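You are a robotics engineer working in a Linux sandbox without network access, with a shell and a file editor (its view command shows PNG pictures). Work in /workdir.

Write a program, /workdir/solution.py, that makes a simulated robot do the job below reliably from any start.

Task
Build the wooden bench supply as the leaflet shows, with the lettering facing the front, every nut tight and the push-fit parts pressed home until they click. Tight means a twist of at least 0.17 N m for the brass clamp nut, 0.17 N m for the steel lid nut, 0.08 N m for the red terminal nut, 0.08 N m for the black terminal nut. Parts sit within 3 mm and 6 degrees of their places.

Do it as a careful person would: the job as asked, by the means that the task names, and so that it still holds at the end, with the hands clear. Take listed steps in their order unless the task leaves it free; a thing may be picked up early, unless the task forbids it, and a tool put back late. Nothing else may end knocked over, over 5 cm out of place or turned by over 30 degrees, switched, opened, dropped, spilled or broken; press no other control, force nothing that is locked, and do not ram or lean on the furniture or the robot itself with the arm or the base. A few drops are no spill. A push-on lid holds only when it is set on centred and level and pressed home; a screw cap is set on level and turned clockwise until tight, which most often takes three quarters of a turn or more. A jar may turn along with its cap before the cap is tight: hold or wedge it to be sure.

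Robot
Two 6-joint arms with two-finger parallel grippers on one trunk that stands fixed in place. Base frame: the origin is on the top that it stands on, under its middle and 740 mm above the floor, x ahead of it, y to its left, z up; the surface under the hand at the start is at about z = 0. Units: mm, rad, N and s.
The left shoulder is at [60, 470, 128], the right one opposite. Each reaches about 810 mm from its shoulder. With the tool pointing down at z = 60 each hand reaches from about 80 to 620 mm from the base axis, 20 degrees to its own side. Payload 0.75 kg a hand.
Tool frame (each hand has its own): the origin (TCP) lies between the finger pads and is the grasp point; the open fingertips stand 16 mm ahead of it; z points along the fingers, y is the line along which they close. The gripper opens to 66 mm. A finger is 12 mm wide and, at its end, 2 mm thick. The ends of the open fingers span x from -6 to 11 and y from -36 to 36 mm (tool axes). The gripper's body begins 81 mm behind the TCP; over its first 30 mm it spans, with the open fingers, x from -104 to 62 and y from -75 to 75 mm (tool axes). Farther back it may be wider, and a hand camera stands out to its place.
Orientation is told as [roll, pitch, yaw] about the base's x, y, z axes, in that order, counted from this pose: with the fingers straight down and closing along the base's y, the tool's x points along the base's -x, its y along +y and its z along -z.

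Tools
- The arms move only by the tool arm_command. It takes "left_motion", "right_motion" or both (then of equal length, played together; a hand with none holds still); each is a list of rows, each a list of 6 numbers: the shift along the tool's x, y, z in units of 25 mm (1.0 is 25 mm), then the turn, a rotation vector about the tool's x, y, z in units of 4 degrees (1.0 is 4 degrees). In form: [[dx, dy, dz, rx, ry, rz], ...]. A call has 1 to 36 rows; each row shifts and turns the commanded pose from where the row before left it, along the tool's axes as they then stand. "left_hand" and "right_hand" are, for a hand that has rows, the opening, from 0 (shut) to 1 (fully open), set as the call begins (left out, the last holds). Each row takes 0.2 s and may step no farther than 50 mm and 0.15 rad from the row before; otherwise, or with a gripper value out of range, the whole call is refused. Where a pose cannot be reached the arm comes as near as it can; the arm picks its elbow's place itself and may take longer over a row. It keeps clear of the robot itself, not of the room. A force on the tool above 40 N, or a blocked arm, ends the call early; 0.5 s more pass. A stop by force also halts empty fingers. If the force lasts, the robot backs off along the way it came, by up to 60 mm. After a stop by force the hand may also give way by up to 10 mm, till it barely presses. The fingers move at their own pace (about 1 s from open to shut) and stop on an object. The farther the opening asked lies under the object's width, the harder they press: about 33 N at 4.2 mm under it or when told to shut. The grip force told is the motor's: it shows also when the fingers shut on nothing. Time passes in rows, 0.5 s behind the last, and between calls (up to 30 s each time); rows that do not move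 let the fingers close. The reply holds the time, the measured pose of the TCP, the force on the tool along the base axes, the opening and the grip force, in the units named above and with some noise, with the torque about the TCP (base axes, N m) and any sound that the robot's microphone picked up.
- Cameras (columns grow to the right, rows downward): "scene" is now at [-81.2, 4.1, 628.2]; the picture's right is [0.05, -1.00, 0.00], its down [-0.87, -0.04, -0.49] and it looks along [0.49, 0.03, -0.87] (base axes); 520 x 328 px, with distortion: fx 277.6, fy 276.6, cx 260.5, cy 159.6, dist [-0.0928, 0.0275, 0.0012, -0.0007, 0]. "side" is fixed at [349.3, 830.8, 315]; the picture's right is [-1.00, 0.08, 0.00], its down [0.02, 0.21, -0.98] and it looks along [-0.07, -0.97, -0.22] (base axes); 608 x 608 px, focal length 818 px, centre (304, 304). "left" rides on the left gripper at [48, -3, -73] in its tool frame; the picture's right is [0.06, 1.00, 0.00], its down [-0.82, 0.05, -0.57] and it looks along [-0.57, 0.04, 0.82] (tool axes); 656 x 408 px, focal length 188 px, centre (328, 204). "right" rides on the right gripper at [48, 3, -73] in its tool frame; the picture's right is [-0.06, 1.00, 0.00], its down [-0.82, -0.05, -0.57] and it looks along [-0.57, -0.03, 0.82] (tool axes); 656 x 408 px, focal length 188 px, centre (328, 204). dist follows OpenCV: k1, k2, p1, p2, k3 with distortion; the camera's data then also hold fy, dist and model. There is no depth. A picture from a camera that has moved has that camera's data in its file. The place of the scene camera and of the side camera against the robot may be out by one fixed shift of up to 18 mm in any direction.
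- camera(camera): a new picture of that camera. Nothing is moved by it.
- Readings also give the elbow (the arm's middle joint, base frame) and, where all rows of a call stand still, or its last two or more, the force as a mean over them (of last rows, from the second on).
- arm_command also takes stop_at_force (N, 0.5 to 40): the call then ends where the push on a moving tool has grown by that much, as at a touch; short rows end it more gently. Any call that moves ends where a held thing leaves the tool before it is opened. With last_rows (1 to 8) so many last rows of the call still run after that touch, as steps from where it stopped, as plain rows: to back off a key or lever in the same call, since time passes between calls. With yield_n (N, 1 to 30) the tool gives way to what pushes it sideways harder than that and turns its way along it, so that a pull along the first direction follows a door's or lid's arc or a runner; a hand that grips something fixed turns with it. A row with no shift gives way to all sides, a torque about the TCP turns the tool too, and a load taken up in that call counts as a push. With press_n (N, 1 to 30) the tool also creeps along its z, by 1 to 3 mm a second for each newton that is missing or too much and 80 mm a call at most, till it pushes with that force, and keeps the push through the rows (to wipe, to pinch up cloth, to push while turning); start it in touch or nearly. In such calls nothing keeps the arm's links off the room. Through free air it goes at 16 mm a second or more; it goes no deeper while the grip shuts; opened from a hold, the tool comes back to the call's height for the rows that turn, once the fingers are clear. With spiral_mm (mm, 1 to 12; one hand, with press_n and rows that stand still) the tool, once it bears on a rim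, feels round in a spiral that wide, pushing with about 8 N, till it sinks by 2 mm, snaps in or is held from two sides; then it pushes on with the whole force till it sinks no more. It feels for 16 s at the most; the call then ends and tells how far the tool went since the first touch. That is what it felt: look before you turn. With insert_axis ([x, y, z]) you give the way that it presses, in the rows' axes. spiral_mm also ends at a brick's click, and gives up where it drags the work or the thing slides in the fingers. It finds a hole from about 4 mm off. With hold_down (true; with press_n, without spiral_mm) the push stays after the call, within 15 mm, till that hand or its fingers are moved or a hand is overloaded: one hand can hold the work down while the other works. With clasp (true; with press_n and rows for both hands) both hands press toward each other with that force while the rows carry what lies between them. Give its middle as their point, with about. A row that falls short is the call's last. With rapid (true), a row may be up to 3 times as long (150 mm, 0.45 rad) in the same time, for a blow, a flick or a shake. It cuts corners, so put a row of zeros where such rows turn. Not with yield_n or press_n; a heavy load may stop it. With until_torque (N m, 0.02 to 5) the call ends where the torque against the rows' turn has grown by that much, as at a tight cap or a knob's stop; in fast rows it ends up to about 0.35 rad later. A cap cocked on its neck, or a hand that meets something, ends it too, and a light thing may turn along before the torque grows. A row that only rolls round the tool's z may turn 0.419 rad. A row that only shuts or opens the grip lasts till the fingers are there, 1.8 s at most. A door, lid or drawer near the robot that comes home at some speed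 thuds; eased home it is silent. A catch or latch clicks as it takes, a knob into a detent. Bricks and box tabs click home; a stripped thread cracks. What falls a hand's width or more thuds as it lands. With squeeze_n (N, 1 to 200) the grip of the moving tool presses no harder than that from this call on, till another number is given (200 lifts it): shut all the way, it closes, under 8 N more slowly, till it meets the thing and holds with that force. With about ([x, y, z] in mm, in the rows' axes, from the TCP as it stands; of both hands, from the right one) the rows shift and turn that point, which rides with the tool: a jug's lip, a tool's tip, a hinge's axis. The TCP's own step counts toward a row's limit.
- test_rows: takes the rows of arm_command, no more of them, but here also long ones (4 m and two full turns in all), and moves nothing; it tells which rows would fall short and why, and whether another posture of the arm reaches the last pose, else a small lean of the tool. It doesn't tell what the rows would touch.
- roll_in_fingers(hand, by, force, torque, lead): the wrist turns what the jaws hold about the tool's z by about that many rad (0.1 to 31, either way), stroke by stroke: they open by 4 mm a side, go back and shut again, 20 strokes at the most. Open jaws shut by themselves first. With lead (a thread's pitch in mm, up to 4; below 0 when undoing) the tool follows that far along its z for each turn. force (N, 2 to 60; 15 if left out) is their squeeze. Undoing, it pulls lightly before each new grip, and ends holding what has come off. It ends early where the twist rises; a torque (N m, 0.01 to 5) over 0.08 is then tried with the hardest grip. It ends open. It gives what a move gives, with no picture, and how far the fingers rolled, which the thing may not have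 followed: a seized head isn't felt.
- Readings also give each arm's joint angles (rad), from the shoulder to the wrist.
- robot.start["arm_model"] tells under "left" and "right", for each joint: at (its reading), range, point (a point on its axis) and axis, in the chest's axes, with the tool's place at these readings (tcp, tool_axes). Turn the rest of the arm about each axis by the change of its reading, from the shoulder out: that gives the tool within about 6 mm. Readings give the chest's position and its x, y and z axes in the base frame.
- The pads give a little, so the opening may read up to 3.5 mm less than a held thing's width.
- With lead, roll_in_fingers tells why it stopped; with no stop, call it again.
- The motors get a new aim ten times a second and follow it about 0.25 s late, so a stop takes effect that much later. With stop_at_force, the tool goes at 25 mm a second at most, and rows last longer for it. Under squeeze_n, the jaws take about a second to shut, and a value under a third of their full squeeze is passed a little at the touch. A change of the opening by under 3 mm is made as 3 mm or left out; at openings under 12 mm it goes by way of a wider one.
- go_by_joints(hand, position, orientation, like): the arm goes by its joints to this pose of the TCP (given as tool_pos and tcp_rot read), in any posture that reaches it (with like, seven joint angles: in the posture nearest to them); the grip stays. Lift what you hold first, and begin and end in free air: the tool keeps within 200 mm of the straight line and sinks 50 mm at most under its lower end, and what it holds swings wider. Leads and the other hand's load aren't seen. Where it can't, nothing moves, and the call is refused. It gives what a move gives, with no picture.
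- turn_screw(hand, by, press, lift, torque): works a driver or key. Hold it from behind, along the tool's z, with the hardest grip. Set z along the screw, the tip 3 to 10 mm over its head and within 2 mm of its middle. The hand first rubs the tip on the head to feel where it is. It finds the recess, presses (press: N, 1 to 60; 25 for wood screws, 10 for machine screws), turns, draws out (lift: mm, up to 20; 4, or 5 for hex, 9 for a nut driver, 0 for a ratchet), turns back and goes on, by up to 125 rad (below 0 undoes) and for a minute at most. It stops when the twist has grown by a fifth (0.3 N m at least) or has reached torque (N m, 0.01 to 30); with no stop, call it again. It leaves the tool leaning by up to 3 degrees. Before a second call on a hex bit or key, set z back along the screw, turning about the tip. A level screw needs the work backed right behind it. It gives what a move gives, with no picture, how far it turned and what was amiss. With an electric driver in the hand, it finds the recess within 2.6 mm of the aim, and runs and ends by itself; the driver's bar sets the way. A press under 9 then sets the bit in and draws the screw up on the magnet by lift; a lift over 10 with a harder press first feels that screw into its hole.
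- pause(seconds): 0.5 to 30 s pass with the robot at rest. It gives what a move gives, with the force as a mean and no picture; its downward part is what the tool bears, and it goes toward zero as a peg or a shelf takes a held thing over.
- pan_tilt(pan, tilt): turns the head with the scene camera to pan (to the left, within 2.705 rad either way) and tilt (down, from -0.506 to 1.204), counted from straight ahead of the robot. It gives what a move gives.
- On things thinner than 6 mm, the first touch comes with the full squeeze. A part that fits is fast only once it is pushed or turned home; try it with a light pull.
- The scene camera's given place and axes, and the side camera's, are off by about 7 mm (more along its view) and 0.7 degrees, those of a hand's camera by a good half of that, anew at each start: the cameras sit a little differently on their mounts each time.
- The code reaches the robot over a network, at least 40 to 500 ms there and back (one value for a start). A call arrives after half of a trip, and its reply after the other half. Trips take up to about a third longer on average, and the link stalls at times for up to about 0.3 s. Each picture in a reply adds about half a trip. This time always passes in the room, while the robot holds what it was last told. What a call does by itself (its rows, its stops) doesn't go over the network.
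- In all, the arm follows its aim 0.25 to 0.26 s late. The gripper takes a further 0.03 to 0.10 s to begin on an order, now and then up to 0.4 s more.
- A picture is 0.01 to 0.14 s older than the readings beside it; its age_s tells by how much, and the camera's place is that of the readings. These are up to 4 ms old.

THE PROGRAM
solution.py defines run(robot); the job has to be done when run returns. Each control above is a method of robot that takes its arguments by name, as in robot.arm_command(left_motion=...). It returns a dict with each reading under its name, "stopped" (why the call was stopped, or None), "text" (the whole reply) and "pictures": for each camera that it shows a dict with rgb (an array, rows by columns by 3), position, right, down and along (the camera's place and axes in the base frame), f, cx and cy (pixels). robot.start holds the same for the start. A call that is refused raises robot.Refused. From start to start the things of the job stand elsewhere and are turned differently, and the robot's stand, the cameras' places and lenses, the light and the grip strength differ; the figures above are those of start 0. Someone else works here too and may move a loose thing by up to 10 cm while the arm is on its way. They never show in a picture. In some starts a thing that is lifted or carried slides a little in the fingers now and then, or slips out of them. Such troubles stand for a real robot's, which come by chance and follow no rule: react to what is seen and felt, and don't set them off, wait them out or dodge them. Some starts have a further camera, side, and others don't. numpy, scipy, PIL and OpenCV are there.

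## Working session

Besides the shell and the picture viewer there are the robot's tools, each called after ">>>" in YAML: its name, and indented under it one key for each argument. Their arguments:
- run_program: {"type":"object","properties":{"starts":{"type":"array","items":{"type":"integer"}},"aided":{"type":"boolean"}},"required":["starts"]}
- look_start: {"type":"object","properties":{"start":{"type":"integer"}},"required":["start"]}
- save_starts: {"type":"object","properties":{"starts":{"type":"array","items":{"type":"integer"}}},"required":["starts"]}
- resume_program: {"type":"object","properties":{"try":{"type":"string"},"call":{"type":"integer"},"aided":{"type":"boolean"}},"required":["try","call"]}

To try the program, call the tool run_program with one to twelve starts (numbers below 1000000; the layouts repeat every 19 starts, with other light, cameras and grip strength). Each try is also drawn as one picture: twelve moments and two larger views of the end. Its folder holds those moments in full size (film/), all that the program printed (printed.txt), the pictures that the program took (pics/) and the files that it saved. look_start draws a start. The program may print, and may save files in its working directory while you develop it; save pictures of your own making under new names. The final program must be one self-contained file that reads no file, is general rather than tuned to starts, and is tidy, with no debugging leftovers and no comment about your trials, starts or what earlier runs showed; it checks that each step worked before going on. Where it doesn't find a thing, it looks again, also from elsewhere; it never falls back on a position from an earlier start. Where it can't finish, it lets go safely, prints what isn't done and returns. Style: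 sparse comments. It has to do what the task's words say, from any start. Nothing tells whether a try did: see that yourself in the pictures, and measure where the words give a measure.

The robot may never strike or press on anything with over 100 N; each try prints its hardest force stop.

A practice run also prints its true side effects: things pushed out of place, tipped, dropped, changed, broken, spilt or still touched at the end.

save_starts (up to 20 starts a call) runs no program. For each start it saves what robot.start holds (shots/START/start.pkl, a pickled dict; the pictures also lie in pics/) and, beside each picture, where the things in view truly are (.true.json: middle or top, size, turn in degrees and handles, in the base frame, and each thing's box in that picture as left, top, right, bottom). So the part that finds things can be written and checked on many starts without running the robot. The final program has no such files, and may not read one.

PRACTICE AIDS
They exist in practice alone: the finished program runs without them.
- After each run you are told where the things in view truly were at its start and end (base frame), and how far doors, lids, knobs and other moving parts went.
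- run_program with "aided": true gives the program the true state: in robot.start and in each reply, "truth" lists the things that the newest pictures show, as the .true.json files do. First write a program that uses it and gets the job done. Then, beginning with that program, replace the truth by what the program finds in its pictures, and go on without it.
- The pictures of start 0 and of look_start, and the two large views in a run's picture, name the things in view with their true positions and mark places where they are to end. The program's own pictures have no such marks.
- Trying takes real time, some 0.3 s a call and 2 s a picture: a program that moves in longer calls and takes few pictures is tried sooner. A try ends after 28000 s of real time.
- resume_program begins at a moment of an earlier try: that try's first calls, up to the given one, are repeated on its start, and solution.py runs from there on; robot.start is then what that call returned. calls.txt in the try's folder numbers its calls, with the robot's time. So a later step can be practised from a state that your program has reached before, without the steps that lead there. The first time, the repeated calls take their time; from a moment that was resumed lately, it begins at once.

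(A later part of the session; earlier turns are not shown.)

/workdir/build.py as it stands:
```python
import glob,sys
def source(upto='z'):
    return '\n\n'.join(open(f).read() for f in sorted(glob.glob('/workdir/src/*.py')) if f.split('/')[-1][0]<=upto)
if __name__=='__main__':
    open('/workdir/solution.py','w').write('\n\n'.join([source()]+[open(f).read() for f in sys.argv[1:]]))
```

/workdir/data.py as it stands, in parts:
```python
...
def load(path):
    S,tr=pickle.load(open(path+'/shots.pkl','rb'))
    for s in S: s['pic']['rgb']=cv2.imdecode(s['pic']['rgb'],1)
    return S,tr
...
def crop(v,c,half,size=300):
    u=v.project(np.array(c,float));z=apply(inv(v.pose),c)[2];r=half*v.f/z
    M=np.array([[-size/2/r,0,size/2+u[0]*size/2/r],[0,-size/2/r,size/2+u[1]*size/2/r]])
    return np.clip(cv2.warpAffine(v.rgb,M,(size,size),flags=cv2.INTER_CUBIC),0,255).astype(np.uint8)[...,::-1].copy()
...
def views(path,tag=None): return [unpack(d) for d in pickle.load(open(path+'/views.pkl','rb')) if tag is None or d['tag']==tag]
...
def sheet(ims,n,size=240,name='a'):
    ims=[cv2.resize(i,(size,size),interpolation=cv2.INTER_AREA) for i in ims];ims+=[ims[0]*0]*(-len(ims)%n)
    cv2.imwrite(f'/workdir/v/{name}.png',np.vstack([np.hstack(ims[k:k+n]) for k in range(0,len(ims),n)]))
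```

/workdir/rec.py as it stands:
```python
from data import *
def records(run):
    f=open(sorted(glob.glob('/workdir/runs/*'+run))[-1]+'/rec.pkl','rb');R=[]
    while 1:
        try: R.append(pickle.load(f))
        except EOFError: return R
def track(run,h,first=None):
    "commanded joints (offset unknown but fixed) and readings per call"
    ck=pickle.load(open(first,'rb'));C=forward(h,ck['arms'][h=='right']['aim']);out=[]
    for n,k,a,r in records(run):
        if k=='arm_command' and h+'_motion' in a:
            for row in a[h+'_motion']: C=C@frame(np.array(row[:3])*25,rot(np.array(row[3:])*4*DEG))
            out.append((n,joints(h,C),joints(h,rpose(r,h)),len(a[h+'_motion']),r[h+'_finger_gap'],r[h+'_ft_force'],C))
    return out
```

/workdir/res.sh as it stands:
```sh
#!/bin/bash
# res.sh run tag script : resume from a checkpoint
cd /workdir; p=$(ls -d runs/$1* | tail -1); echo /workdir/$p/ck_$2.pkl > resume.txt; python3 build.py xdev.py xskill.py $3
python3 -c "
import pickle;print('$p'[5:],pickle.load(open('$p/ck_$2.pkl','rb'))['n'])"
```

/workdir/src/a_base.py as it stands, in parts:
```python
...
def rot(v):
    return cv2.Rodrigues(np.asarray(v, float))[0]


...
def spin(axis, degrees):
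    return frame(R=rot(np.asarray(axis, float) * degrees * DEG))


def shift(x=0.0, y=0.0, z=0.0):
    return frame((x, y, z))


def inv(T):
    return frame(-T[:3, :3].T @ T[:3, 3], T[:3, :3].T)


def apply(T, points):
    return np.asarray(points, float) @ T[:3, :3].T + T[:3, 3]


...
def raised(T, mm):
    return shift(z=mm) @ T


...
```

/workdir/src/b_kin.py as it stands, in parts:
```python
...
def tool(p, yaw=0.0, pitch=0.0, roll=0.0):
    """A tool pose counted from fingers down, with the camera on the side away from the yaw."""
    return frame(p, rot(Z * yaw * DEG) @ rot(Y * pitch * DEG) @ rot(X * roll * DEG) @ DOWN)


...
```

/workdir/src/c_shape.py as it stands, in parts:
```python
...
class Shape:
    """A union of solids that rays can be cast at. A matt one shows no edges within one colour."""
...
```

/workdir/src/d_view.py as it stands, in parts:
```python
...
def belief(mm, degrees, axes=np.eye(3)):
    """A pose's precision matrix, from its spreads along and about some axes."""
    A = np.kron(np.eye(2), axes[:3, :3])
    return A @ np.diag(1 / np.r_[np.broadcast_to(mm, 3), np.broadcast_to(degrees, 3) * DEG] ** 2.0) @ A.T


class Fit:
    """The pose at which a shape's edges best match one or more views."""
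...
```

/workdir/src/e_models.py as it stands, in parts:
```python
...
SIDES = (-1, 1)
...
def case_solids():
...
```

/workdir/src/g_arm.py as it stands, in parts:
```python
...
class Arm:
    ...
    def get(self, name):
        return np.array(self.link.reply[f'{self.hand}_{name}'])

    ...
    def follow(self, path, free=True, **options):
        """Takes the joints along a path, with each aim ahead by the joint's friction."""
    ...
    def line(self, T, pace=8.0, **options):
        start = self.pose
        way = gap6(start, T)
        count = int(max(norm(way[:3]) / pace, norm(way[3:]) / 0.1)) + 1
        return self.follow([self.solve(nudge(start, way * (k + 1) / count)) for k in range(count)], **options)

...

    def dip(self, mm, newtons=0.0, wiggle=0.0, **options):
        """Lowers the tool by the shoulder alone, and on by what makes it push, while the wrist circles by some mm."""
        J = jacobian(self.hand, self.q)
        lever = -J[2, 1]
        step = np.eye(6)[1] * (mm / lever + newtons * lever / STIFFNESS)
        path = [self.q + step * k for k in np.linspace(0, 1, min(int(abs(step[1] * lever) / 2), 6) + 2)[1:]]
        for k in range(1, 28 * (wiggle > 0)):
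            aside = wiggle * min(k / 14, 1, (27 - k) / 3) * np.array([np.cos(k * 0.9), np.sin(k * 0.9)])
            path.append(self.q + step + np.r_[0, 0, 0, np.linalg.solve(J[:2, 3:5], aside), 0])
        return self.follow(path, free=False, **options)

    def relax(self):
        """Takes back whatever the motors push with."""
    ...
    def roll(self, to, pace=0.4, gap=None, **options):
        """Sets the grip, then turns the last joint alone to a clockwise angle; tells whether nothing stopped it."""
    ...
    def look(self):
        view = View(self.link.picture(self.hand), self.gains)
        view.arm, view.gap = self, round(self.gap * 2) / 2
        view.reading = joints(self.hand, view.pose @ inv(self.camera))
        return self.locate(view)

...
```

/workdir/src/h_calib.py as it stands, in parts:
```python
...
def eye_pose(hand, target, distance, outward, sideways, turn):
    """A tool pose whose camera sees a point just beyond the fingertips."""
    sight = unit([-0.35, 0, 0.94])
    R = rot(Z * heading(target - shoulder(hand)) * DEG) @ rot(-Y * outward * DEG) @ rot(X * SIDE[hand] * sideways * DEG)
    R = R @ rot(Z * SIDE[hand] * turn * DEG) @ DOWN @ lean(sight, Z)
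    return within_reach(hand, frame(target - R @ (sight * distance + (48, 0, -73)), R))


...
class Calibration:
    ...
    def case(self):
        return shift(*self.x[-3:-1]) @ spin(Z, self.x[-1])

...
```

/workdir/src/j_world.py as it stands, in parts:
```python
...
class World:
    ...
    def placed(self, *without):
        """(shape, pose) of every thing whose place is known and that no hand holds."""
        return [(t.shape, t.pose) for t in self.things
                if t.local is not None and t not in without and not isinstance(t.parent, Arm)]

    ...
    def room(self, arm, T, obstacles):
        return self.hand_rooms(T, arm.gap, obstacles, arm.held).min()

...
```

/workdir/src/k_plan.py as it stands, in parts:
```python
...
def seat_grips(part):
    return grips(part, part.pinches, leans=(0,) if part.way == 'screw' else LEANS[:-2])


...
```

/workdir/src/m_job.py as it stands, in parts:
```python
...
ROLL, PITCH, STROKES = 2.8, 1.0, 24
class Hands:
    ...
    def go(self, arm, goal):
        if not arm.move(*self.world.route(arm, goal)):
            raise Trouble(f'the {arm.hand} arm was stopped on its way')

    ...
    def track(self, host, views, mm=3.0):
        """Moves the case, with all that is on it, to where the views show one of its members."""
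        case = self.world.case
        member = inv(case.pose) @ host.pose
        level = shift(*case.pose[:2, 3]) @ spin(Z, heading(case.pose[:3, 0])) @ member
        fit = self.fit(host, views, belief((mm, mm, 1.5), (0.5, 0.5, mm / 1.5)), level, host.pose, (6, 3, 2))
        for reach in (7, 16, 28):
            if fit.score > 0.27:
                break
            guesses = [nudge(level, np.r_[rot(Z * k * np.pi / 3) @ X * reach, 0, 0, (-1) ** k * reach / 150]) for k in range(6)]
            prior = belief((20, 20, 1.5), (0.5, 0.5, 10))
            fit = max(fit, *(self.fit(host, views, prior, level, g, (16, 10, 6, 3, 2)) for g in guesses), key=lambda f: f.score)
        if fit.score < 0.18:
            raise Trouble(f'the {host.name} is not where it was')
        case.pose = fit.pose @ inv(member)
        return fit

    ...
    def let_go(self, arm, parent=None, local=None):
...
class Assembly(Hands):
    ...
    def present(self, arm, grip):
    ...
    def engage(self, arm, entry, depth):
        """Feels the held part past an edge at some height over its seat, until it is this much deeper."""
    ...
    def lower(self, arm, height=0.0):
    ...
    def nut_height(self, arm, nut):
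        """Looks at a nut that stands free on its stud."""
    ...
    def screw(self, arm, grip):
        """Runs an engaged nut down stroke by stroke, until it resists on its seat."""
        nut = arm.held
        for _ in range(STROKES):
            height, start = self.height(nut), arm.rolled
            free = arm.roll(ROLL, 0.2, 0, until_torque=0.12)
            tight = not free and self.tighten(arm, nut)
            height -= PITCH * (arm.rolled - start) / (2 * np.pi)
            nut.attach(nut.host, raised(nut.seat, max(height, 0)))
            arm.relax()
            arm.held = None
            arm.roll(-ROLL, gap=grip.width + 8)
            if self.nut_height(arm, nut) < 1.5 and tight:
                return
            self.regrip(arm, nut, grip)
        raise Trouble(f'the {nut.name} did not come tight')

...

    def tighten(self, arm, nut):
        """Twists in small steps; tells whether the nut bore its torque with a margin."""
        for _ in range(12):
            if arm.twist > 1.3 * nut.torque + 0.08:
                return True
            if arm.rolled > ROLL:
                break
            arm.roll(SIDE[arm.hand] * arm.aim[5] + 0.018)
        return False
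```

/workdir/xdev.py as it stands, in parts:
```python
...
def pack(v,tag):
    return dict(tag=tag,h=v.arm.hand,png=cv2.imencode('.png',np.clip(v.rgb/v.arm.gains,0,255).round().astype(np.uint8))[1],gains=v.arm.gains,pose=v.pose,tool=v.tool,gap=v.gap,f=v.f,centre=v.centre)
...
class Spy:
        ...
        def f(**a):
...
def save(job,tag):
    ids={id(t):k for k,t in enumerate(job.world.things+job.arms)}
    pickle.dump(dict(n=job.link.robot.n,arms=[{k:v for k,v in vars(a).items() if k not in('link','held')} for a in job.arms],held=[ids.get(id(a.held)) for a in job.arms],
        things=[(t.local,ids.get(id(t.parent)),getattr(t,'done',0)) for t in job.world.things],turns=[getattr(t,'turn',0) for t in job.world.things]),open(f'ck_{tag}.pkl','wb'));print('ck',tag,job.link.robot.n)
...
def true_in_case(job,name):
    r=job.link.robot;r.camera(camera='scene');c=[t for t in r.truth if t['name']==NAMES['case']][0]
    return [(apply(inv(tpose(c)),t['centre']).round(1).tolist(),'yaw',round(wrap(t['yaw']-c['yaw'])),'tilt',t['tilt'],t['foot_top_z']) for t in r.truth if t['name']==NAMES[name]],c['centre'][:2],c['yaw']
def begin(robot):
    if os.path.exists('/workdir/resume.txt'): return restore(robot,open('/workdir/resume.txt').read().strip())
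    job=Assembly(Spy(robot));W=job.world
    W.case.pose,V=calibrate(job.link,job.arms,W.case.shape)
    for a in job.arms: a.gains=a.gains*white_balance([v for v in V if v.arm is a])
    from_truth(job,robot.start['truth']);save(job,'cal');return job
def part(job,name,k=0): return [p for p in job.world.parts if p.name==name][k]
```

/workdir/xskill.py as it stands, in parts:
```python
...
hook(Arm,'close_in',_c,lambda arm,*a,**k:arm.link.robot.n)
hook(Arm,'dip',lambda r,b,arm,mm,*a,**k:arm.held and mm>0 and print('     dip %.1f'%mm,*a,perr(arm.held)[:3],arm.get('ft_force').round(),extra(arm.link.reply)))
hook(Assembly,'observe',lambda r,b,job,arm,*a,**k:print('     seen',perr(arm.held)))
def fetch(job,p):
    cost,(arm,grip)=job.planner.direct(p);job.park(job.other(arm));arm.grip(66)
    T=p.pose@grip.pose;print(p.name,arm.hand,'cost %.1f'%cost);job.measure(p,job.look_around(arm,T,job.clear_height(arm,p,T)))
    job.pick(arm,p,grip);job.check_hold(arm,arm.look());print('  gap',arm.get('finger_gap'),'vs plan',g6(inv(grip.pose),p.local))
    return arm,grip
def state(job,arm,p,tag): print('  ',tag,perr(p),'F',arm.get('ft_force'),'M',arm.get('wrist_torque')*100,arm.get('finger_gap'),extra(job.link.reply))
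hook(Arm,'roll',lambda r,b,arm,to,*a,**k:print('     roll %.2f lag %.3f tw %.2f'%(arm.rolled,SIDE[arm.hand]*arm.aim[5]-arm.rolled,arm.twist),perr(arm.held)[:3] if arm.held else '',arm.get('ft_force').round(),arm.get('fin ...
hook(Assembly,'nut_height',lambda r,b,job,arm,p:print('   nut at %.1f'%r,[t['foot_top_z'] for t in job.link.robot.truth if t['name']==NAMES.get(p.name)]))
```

>>> resume_program:
  try: "024_start7"
  call: 306
  aided: true

```text
start 7: the program ran to its end; ended at 550 s after 52 calls; force stops 0; side effects: ws board is still touched; picture: runs/025_start7/film.png
truly, at the start (base frame, mm): plywood supply case middle [301.0, -66.0, 46.0], turned -89.0 degrees; ring transformer middle [153.0, 69.0, 15.0], turned -88.0 degrees; steel clamp disc middle [245.0, 185.0, 18.0], turned -87.0 degrees; green regulator board middle [130.0, 174.0, 8.0], turned -130.0 degrees; cream front panel middle [456.0, 170.0, 36.0], turned -87.0 degrees; black back panel middle [501.0, 173.0, 36.0], turned -87.0 degrees; plywood supply lid middle [396.0, -333.0, 17.0], turned -88.0 degrees; brass clamp nut middle [238.0, 64.0, 8.0], turned 22.0 degrees; blue smoothing capacitor middle [191.0, 267.0, 11.0], turned -45.0 degrees; finned heat sink middle [259.0, 234.0, 9.0], turned 3.0 degrees; steel lid nut middle [384.0, 40.0, 8.0], turned 89.0 degrees; steel lid nut middle [375.0, -204.0, 8.0], turned -78.0 degrees; black panel voltmeter middle [227.0, -265.0, 12.0], turned 16.0 degrees; red rocker switch middle [305.0, -218.0, 8.0], turned -47.0 degrees; blue charging outlet middle [115.0, -353.0, 8.0], turned 114.0 degrees; white voltage knob middle [54.0, -68.0, 9.0], turned -142.0 degrees
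truly, at the end (base frame, mm): plywood supply case middle [319.0, -16.0, 46.0], turned -135.0 degrees; ring transformer middle [348.0, -46.0, 28.0], turned -165.0 degrees; steel clamp disc middle [348.0, -46.0, 45.0], turned -139.0 degrees; green regulator board middle [255.0, -78.0, 78.0], turned -94.0 degrees; cream front panel middle [456.0, 170.0, 36.0], turned -87.0 degrees; black back panel middle [501.0, 173.0, 36.0], turned -87.0 degrees; plywood supply lid middle [396.0, -333.0, 17.0], turned -88.0 degrees; brass clamp nut middle [349.0, -46.0, 55.0], turned 105.0 degrees; blue smoothing capacitor middle [191.0, 267.0, 11.0], turned -45.0 degrees; finned heat sink middle [259.0, 234.0, 9.0], turned 3.0 degrees; steel lid nut middle [386.0, 41.0, 8.0], turned 92.0 degrees; steel lid nut middle [375.0, -204.0, 8.0], turned -78.0 degrees; black panel voltmeter middle [227.0, -265.0, 12.0], turned 16.0 degrees; red rocker switch middle [305.0, -218.0, 8.0], turned -47.0 degrees; blue charging outlet middle [115.0, -353.0, 8.0], turned 114.0 degrees; white voltage knob middle [54.0, -68.0, 9.0], turned -142.0 degrees
grip 33.1
   ! case moved [  2.   8. -12.] by call 314
     roll -2.53 lag 0.000 tw -0.18 [-0.2 -0.8  0.8] [-1. -1.  0.] 22.3 stopped in row 4 (right hand): the torque grew by 
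0.2 False ([([-0.7, 42.4, 55.0], 'yaw', -116, 'tilt', 0, [47.0, 63.0])], [298.0, -64.0], -106.0)
   ! case moved [ 3.  5. -7.] by call 316
     roll -2.37 lag 0.000 tw -0.23 [-0.6 -0.8  0.8] [-1.  1. -1.] 22.6 stopped in row 3 (right hand): the torque grew by 
0.25 False ([([-0.1, 41.2, 55.0], 'yaw', -117, 'tilt', 0, [47.0, 63.0])], [301.0, -59.0], -113.0)
   ! case moved [-1.  3. -5.] by call 318
     roll -1.73 lag 0.000 tw -0.13 [-0.5  0.2  0.9] [-1.  0. -0.] 22.0 stopped in row 8 (right hand): the torque grew by 
0.3 False ([([0.3, 42.1, 55.0], 'yaw', -118, 'tilt', 0, [47.0, 63.0])], [300.0, -56.0], -118.0)
     roll -1.64 lag 0.000 tw -0.14 [-2.   1.   0.9] [-2. -4. -0.] 22.0 stopped in row 3 (right hand): the torque grew by 
0.35 False ([([0.0, 41.2, 55.0], 'yaw', -120, 'tilt', 0, [47.0, 63.0])], [300.0, -56.0], -119.0)
   ! case moved [ 0. 10. -9.] by call 322
     roll -0.87 lag 0.027 tw 0.33 [-1.7  5.6  1. ] [-1. -3.  3.] 20.3 
0.4 True ([([-0.5, 42.2, 55.0], 'yaw', -120, 'tilt', 0, [47.0, 63.0])], [300.0, -46.0], -127.0)
   ! case moved [ 6. 14. -4.] by call 324
     roll -0.09 lag 0.000 tw 0.04 [4.5 4.5 1.1] [-0. -1. -1.] 0.0 stopped in row 8 (right hand): the held thing left
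0.5 False ([([-0.6, 41.9, 55.0], 'yaw', -121, 'tilt', 0, [47.0, 63.0])], [306.0, -32.0], -131.0)
     roll 0.45 lag 0.012 tw 0.07 [9.2 4.7 1.4] [-1. -0.  5.] 0.0 
   ! case moved [0. 6. 1.] by call 328
([([0.1, 41.9, 55.0], 'yaw', -121, 'tilt', 0, [47.0, 63.0])], [306.0, -26.0], -130.0)
ck brass 330
   ! case moved [14. 11. -4.] by call 333
board left cost 1.0
 measure board 0.29 [-2.1  0.7  1.   0.3  0.1 -0.5]
  gap 8.7 vs plan [-0.5 -0.3 -2.2  0.6  0.1  0.2]
Trouble('the case is not where it was')
([([89.1, -1.4, 78.0], 'yaw', 41, 'tilt', 7, [64.0, 93.0])], [319.0, -16.0], -135.0)
```

```bash
cd /workdir && python3 - <<'E'
s=open('/workdir/src/m_job.py').read()
a=s.index("            height, start = self.height(nut), arm.rolled");b=s.index("            height -= PITCH")
s=s[:a]+'''            height, start = self.height(nut), arm.rolled
            tight = self.stroke(arm, nut, height)
'''+s[b:]
a=s.index("    def tighten(")
s=s[:a]+'''    def stroke(self, arm, nut, height):
        """Turns a nut, slowly where it may meet its seat; tells whether it bore its torque with a margin."""
        limit = {'until_torque': 1.1 * nut.torque + 0.03}
        quick = min(arm.rolled + (height - 0.7) / PITCH * 2 * np.pi, ROLL)
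        free = arm.roll(max(quick, arm.rolled), 0.2, 0, **limit)
        while free and arm.rolled < ROLL - 0.1:
            free = arm.roll(min(arm.rolled + 2, ROLL), 0.06, **limit)
        if not free and 'torque' in self.link.reply['stopped']:
            return arm.roll(arm.rolled + 0.14, 0.05)
        return False
'''
s=s.replace("            height, start = self.height(nut), arm.rolled\n","            start = arm.rolled\n").replace('''        nut = arm.held
        for _ in range(STROKES):''','''        nut = arm.held
        height = self.height(nut)
        for _ in range(STROKES):''').replace("            if self.nut_height(arm, nut) < 1.5 and tight:","            height = self.nut_height(arm, nut)\n            if height < 1.2 and tight:")
open('/workdir/src/m_job.py','w').write(s)
E
cat > e4.py <<'E'
def run(robot):
    job=begin(robot);l,r=job.arms;p=part(job,'brass nut');arm=r
    job.screw(arm,seat_grips(p)[0]);arm.line(raised(arm.pose,30),6.0);print(true_in_case(job,'brass nut'));save(job,'brass')
    S=[]
    for pl in((150,40,0,0),(150,10,20,0),(150,45,-25,0),(170,20,0,0)):
        T=eye_pose('right',apply(job.world.case.pose,(0,-36,20)),*pl)
        if job.world.room(arm,T,job.world.placed())>8: job.go(arm,T);S.append(pack(arm.look(),'stand'))
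    pickle.dump(S,open('views.pkl','wb'))
    for n,stages in(('board',((6,3),)),('back panel',((60,5),)),('front panel',((60,5),)),('lid',((20,5),))):
        p=part(job,n)
        try:
            arm,grip=fetch(job,p);job.present(arm,grip);save(job,n[:5].strip()+'_over')
            for s in stages: job.engage(arm,*s)
        except Exception as e: print(repr(e));print(true_in_case(job,n));return
        print('lower',job.lower(arm));job.let_go(arm,p.host,p.seat);print(true_in_case(job,n));save(job,n[:5].strip())
E
sed -i "s/^hook(Arm,'roll',lambda r,b,arm,to,\*a,\*\*k:print(/hook(Arm,'roll',lambda r,b,arm,to,*a,**k:(note if r and to*to>.9*ROLL**2 else print)(/" xskill.py
./res.sh 021 nut e4.py
```

```text
021_start7 181
```

>>> resume_program:
  try: "021_start7"
  call: 181
  aided: true

```text
start 7: the program crashed; ended at 311 s after 14 calls; force stops 0; side effects: none; picture: runs/026_start7/film.png
truly, at the start (base frame, mm): plywood supply case middle [301.0, -66.0, 46.0], turned -89.0 degrees; ring transformer middle [153.0, 69.0, 15.0], turned -88.0 degrees; steel clamp disc middle [245.0, 185.0, 18.0], turned -87.0 degrees; green regulator board middle [130.0, 174.0, 8.0], turned -130.0 degrees; cream front panel middle [456.0, 170.0, 36.0], turned -87.0 degrees; black back panel middle [501.0, 173.0, 36.0], turned -87.0 degrees; plywood supply lid middle [396.0, -333.0, 17.0], turned -88.0 degrees; brass clamp nut middle [238.0, 64.0, 8.0], turned 22.0 degrees; blue smoothing capacitor middle [191.0, 267.0, 11.0], turned -45.0 degrees; finned heat sink middle [259.0, 234.0, 9.0], turned 3.0 degrees; steel lid nut middle [384.0, 40.0, 8.0], turned 89.0 degrees; steel lid nut middle [375.0, -204.0, 8.0], turned -78.0 degrees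; black panel voltmeter middle [227.0, -265.0, 12.0], turned 16.0 degrees; red rocker switch middle [305.0, -218.0, 8.0], turned -47.0 degrees; blue charging outlet middle [115.0, -353.0, 8.0], turned 114.0 degrees; white voltage knob middle [54.0, -68.0, 9.0], turned -142.0 degrees
truly, at the end (base frame, mm): plywood supply case middle [300.0, -57.0, 46.0], turned -104.0 degrees; ring transformer middle [341.0, -67.0, 28.0], turned -134.0 degrees; steel clamp disc middle [341.0, -68.0, 45.0], turned -108.0 degrees; green regulator board middle [130.0, 174.0, 8.0], turned -130.0 degrees; cream front panel middle [456.0, 170.0, 36.0], turned -87.0 degrees; black back panel middle [501.0, 173.0, 36.0], turned -87.0 degrees; plywood supply lid middle [396.0, -333.0, 17.0], turned -88.0 degrees; brass clamp nut middle [341.0, -67.0, 59.0], turned -100.0 degrees; blue smoothing capacitor middle [191.0, 267.0, 11.0], turned -45.0 degrees; finned heat sink middle [259.0, 234.0, 9.0], turned 3.0 degrees; steel lid nut middle [384.0, 40.0, 8.0], turned 89.0 degrees; steel lid nut middle [375.0, -204.0, 8.0], turned -78.0 degrees; black panel voltmeter middle [227.0, -265.0, 12.0], turned 16.0 degrees; red rocker switch middle [305.0, -218.0, 8.0], turned -47.0 degrees; blue charging outlet middle [115.0, -353.0, 8.0], turned 114.0 degrees; white voltage knob middle [54.0, -68.0, 9.0], turned -142.0 degrees
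   nut at 5.0 [[52.0, 68.0]]
   ! case moved [  0.  11. -15.] by call 192
Traceback (most recent call last):
  File "solution.py", line 1530, in run
    job.screw(arm,seat_grips(p)[0]);arm.line(raised(arm.pose,30),6.0);print(true_in_case(job,'brass nut'));save(job,'brass')
    ~~~~~~~~~^^^^^^^^^^^^^^^^^^^^^^
  File "solution.py", line 1403, in screw
    height = self.nut_height(arm, nut)
  File "solution.py", line 1504, in g
    b=before(*a,**k);r=f(*a,**k);after(r,b,*a,**k);return r
                       ~^^^^^^^^
  File "solution.py", line 1384, in nut_height
    self.track(nut.host, [view], 2.0)
    ~~~~~~~~~~^^^^^^^^^^^^^^^^^^^^^^^
  File "solution.py", line 1504, in g
    b=before(*a,**k);r=f(*a,**k);after(r,b,*a,**k);return r
                       ~^^^^^^^^
  File "solution.py", line 1281, in track
    raise Trouble(f'the {host.name} is not where it was')
<run_path>.Trouble: the case is not where it was
```

```bash
cd /workdir && cat runs/026_start7/notes.txt; python3 - <<'E'
from rec import *
for n,k,a,r in records('026_start7'): print(n,len(a.get('right_motion',[])),{x:y for x,y in a.items() if 'motion' not in x},np.round(r['right_tool_pos'],1),np.round(r['right_joint angles'],3)[4:],r['right_finger_gap'],np.round(r['right_wrist_torque'],2),np.round(r['right_ft_force']),r['stopped'])
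E
```

```text
     roll 2.79 lag 0.013 tw 0.12 [ 1.  -0.7  3.4] [2. 1. 4.] 22.3 
     roll -2.79 lag -0.009 tw -0.11  [3. 6. 1.] 31.3 
   track case 0.47 [ 0.3 -0.2  0.1 -0.1 -0.   0.1]
     roll 2.79 lag 0.011 tw 0.09 [ 0.8 -0.8  4.7] [4. 5. 1.] 22.0 
     roll -2.78 lag -0.017 tw -0.05  [-0. -1. -1.] 31.9 
184 30 {'until_torque': 0.21700000000000003, 'right_hand': 0.0} [343.9 -65.9  71.9] [0.02 1.38 2.79] 22.3 [ 0.02 -0.11  0.12] [2. 1. 4.] None
185 2 {} [343.9 -65.8  72. ] [0.02 1.38 2.79] 22.3 [ 0.13 -0.42 -0.09] [-2. -3. -2.] None
186 16 {'right_hand': np.float64(0.47412462121212134)} [343.5 -66.4  70.1] [ 0.02  1.36 -2.79] 31.3 [-0.06  0.04 -0.11] [3. 6. 1.] None
188 4 {} [343.1 -66.3  80.9] [-0.02  1.29 -2.78] 31.3 [-0.05  0.08  0.06] [ 5.  6. -1.] None
189 2 {} [342.5 -68.8  73.7] [-0.02  1.29 -2.77] 31.3 [ 0.09 -0.04  0.06] [-0. -1.  1.] None
190 2 {} [342.7 -68.6  72.4] [-0.02  1.29 -2.77] 31.3 [-0.04  0.    0.08] [-2. -4.  1.] None
191 2 {} [342.9 -66.5  72.4] [-0.02  1.28 -2.76] 31.3 [0.   0.04 0.03] [ 4.  5. -1.] None
192 30 {'until_torque': 0.21700000000000003, 'right_hand': 0.0} [341.7 -65.9  72.1] [-0.02  1.28  2.79] 22.0 [0.04 0.07 0.09] [4. 5. 1.] None
193 2 {} [341.7 -66.   72. ] [-0.02  1.28  2.8 ] 21.8 [ 0.05  0.15 -0.06] [ 1.  2. -0.] None
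194 16 {'right_hand': np.float64(0.47412462121212134)} [341.3 -66.2  72.2] [-0.02  1.28 -2.79] 31.9 [ 0.1  -0.03 -0.05] [-0. -1. -1.] None
```

```bash
cd /workdir && python3 - <<'E'
s=open('/workdir/src/m_job.py').read()
s=s.replace("        free = arm.roll(max(quick, arm.rolled), 0.2, 0, **limit)\n","        arm.dip(0.5, 5, gap=0)\n        free = arm.roll(max(quick, arm.rolled), 0.2, **limit)\n")
s=s.replace("            return arm.roll(arm.rolled + 0.14, 0.05)","            arm.dip(0, 7)\n            return arm.roll(arm.rolled + 0.14, 0.05)")
a=s.index("        for reach in (7, 16, 28):");b=s.index("        if fit.score < 0.18:")
s=s[:a]+'''        pivot = shift(*views[-1].tool[:3, 3])
        for reach, turn in ((7, 7), (16, 14), (28, 22)):
            if fit.score > 0.27:
                break
            guesses = [shift(*rot(Z * k * np.pi / 3) @ X * reach) @ level for k in range(6)]
            guesses += [pivot @ spin(Z, turn * k) @ inv(pivot) @ level for k in SIDES]
            prior = belief((20, 20, 1.5), (0.5, 0.5, 15))
            fit = max(fit, *(self.fit(host, views, prior, g, g, (16, 10, 6, 3, 2)) for g in guesses), key=lambda f: f.score)
'''+s[b:]
open('/workdir/src/m_job.py','w').write(s)
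s=open('/workdir/src/g_arm.py').read()
s=s.replace("def dip(self, mm, newtons=0.0, wiggle=0.0, **options):","def dip(self, mm, newtons=0.0, wiggle=0.0, gap=None):")
s=s.replace("        return self.follow(path, free=False, **options)\n\n    def relax","        if gap is None:\n            return self.follow(path, free=False)\n        return self.follow([self.q] + path, free=False, **{f'{self.hand}_hand': gap / 66})\n\n    def relax")
open('/workdir/src/g_arm.py','w').write(s)
E
sed -i "s/arm.held and mm>0 and print/arm.held and mm>0.5 and print/" xskill.py; ./res.sh 021 nut e4.py
```

```text
021_start7 181
```

>>> resume_program:
  try: "021_start7"
  call: 181
  aided: true

```text
start 7: the program ran to its end; ended at 683 s after 208 calls; force stops 0; side effects: ws lid is still touched; picture: runs/027_start7/film.png
truly, at the start (base frame, mm): plywood supply case middle [301.0, -66.0, 46.0], turned -89.0 degrees; ring transformer middle [153.0, 69.0, 15.0], turned -88.0 degrees; steel clamp disc middle [245.0, 185.0, 18.0], turned -87.0 degrees; green regulator board middle [130.0, 174.0, 8.0], turned -130.0 degrees; cream front panel middle [456.0, 170.0, 36.0], turned -87.0 degrees; black back panel middle [501.0, 173.0, 36.0], turned -87.0 degrees; plywood supply lid middle [396.0, -333.0, 17.0], turned -88.0 degrees; brass clamp nut middle [238.0, 64.0, 8.0], turned 22.0 degrees; blue smoothing capacitor middle [191.0, 267.0, 11.0], turned -45.0 degrees; finned heat sink middle [259.0, 234.0, 9.0], turned 3.0 degrees; steel lid nut middle [384.0, 40.0, 8.0], turned 89.0 degrees; steel lid nut middle [375.0, -204.0, 8.0], turned -78.0 degrees; black panel voltmeter middle [227.0, -265.0, 12.0], turned 16.0 degrees; red rocker switch middle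 [305.0, -218.0, 8.0], turned -47.0 degrees; blue charging outlet middle [115.0, -353.0, 8.0], turned 114.0 degrees; white voltage knob middle [54.0, -68.0, 9.0], turned -142.0 degrees
truly, at the end (base frame, mm): plywood supply case middle [302.0, -67.0, 46.0], turned -91.0 degrees; ring transformer middle [344.0, -68.0, 28.0], turned -121.0 degrees; steel clamp disc middle [344.0, -68.0, 45.0], turned -95.0 degrees; green regulator board middle [266.0, -67.0, 30.0], turned -91.0 degrees; cream front panel middle [223.0, -66.0, 42.0], turned -91.0 degrees; black back panel middle [381.0, -69.0, 42.0], turned -91.0 degrees; plywood supply lid middle [301.0, -68.0, 97.0], turned -91.0 degrees; brass clamp nut middle [344.0, -68.0, 55.0], turned 150.0 degrees; blue smoothing capacitor middle [191.0, 267.0, 11.0], turned -45.0 degrees; finned heat sink middle [259.0, 234.0, 9.0], turned 3.0 degrees; steel lid nut middle [384.0, 40.0, 8.0], turned 89.0 degrees; steel lid nut middle [375.0, -204.0, 8.0], turned -78.0 degrees; black panel voltmeter middle [227.0, -265.0, 12.0], turned 16.0 degrees; red rocker switch middle [305.0, -218.0, 8.0], turned -47.0 degrees; blue charging outlet middle [115.0, -353.0, 8.0], turned 114.0 degrees; white voltage knob middle [54.0, -68.0, 9.0], turned -142.0 degrees
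300.0, -68.0], -90.0)
ck brass 245
board left cost 1.2
 measure board 0.29 [-2.1  0.7  1.   0.5  0.2 -0.5]
  gap 8.7 vs plan [ 1.  -0.1  1.3 -0.1  0.5 -0.1]
ck board_over 274
  #280 close_in(5) [ 0.4 -0.3  8.1 -0.2 -0.7  0.1]
     dip 5.1 2 0 [ 0.7 -0.7  5.4] [ 2. -3.  9.] 
     dip 2.4 4 0 [ 0.7 -0.6  5.4] [ 1. -1. 10.] 
     dip 2.4 5 1.2 [ 1.  -0.5  2. ] [ 2. -6. 12.] 
     seen [-0.7 -0.7  2.6 -0.5  1.4 -0.6]
     dip 2.6 2 0 [-0.7 -0.7  2.6] [ 2. -6. 10.] 
     dip 2.6 5 0 [-0.7 -0.7  2.5] [ 2. -5. 12.] 
     dip 2.5 6 1.2 [-0.6 -0.5  2.4] [ 2. -5. 13.] 
     dip 2.4 9 2 [-0.7 -0.7  1.6] [-3.  6. 13.] 
lower 1.6250571046359994
([([1.0, -36.0, 30.0], 'yaw', 0, 'tilt', 2, [20.0, 40.0])], [300.0, -68.0], -90.0)
ck board 292
back panel left cost 3.3
 measure back panel 0.62 [-2.3  2.9 -1.1  0.6  0.3  0.5]
  gap 1.7 vs plan [ 0.2 -0.3  0.3 -0.1 -0.6 -0.1]
ck back_over 310
  #315 close_in(4) [-0.1 -0.1 62.8  0.3  0.2  0. ]
     dip 7.8 2 0 [ 0.3 -1.3 59.6] [-6. 11.  2.] 
     dip 4.6 4 0 [ 0.3  0.2 53.4] [-6. 12.  5.] 
     seen [-0.3  0.5 52.9 -0.7  1.3 -0.1]
   ! case moved [ 2.  1. -3.] by call 319
     dip 5.0 2 0 [ 1.1  2.1 15.4] [ 0.  4. 11.] 
     dip 5.0 5 0 [ 0.8  2.3 12.9] [-2.  8.  9.] 
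     dip 5.0 6 1.2 [-0.5  1.5  3.8] [-2.  4.  1.] 
     dip 3.8 9 2 [-0.4  1.  -2.3] [ 3.  1. 12.] 
lower -2.2891897961042798
([([0.6, 79.0, 42.0], 'yaw', 0, 'tilt', 0, [12.0, 72.0])], [302.0, -67.0], -91.0)
ck back 327
front panel left cost 1.0
 measure front panel 0.70 [-6.4  3.6 -0.3  0.   0.1  0.8]
  gap 1.7 vs plan [-0.5 -0.2 -1.  -0.3  1.3 -0.2]
ck front_over 346
  #351 close_in(5) [ 1.3  0.1 64.1  0.  -0.8 -0. ]
     dip 9.0 2 0 [ 1.   0.1 61.3] [-2.  8.  5.] 
     dip 6.3 4 0 [ 0.7 -0.  55.9] [-2.  6.  8.] 
     dip 1.0 5 1.2 [ 0.1 -0.5 49. ] [-1.  1.  4.] 
     seen [-0.5 -1.2 47.9 -0.  -1.1 -0.1]
     dip 5.0 2 0 [-1.  -1.1 14.6] [-3. 12. 13.] 
     dip 5.0 5 0 [-1.5 -1.3  8.9] [-2.  9.  8.] 
     dip 5.0 6 1.2 [-1.7 -1.4  5.9] [-0.  2. 11.] 
     dip 5.0 9 2 [-2.  -1.5  5.6] [ 1. -1. 20.] 
lower 5.61553870656714
([([0.4, -79.0, 42.0], 'yaw', 0, 'tilt', 1, [12.0, 72.0])], [302.0, -67.0], -91.0)
ck front 364
lid right cost 0.5
 measure lid 0.50 [0.6 1.1 0.  0.  0.2 0.7]
  gap 11.3 vs plan [-0.8 -0.6 -1.1  0.7 -0.   0.2]
ck lid_over 383
  #386 close_in(2) [ 0.4 -0.  23.6  0.3  0.4  0.3]
     dip 8.6 2 0 [ 1.  -0.4 11.1] [-3. -4. -1.] 
Trouble('the case is not where it was')
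([([1.0, -1.0, 97.0], 'yaw', 0, 'tilt', 1, [78.0, 116.0])], [302.0, -67.0], -91.0)
```

```bash
cd /workdir && head -24 runs/027_start7/printed.txt | cut -c1-120; cat > t.py <<'E'
from data import *
d=pickle.load(open('runs/027_start7/ck_brass.pkl','rb'));C=d['things'][0][0];V=views('runs/027_start7');S=Shape(case_solids());ims=[]
for v in V[:2]:
    T=Fit(S,[v],C,belief(3,1)).pose
    for c in((46,-36,20),(-46,-36,20)): ims.append(crop(v,apply(T,c),24,260))
fs=sorted(glob.glob('runs/027_start7/o/*'));pick=[f for f in fs if 'board' in f][:3]+[f for f in fs if 'back' in f][:2]+[f for f in fs if 'lid' in f][:2]
for f in pick:
    im=cv2.imread(f);ims+=[im[:,-330:]]
ims+=[cv2.imread([f for f in fs if 'case' in f][-1])[:,-330:]]
sheet(ims,6,250)
E
python3 t.py
```

```text
   nut at 5.1 [[52.0, 68.0]]
   nut at 4.4 [[51.0, 67.0]]
   nut at 3.5 [[50.0, 66.0]]
   nut at 2.4 [[49.0, 65.0]]
   nut at 1.5 [[49.0, 65.0]]
     roll 1.94 lag -0.000 tw 0.07 [0.7 0.6 0.4] [-3. -4.  7.] 22.6 
   nut at 0.9 [[48.0, 64.0]]
     roll -1.38 lag 0.008 tw 0.13 [ 0.3 -0.6  0.4] [-1. -1.  8.] 22.9 
     roll 0.61 lag 0.005 tw 0.12 [-0.1 -0.5 -0.1] [-1. -1.  8.] 22.9 
     roll 2.16 lag 0.000 tw -0.17 [ 0.1 -0.2 -1. ] [-0.  0. -1.] 22.0 stopped in row 27 (right hand): the torque grew by
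     roll 2.25 lag 0.040 tw 0.52 [ 0.5 -0.8 -1.2] [-3. -5.  9.] 22.3 
   nut at -0.2 [[47.0, 63.0]]
([([0.0, 42.0, 55.0], 'yaw', -118, 'tilt', 0, [47.0, 63.0])], [300.0, -68.0], -90.0)
ck brass 245
board left cost 1.2
 measure board 0.29 [-2.1  0.7  1.   0.5  0.2 -0.5]
  gap 8.7 vs plan [ 1.  -0.1  1.3 -0.1  0.5 -0.1]
ck board_over 274
  #280 close_in(5) [ 0.4 -0.3  8.1 -0.2 -0.7  0.1]
     dip 5.1 2 0 [ 0.7 -0.7  5.4] [ 2. -3.  9.] 
     dip 2.4 4 0 [ 0.7 -0.6  5.4] [ 1. -1. 10.] 
     dip 2.4 5 1.2 [ 1.  -0.5  2. ] [ 2. -6. 12.] 
     seen [-0.7 -0.7  2.6 -0.5  1.4 -0.6]
     dip 2.6 2 0 [-0.7 -0.7  2.6] [ 2. -6. 10.] 
```

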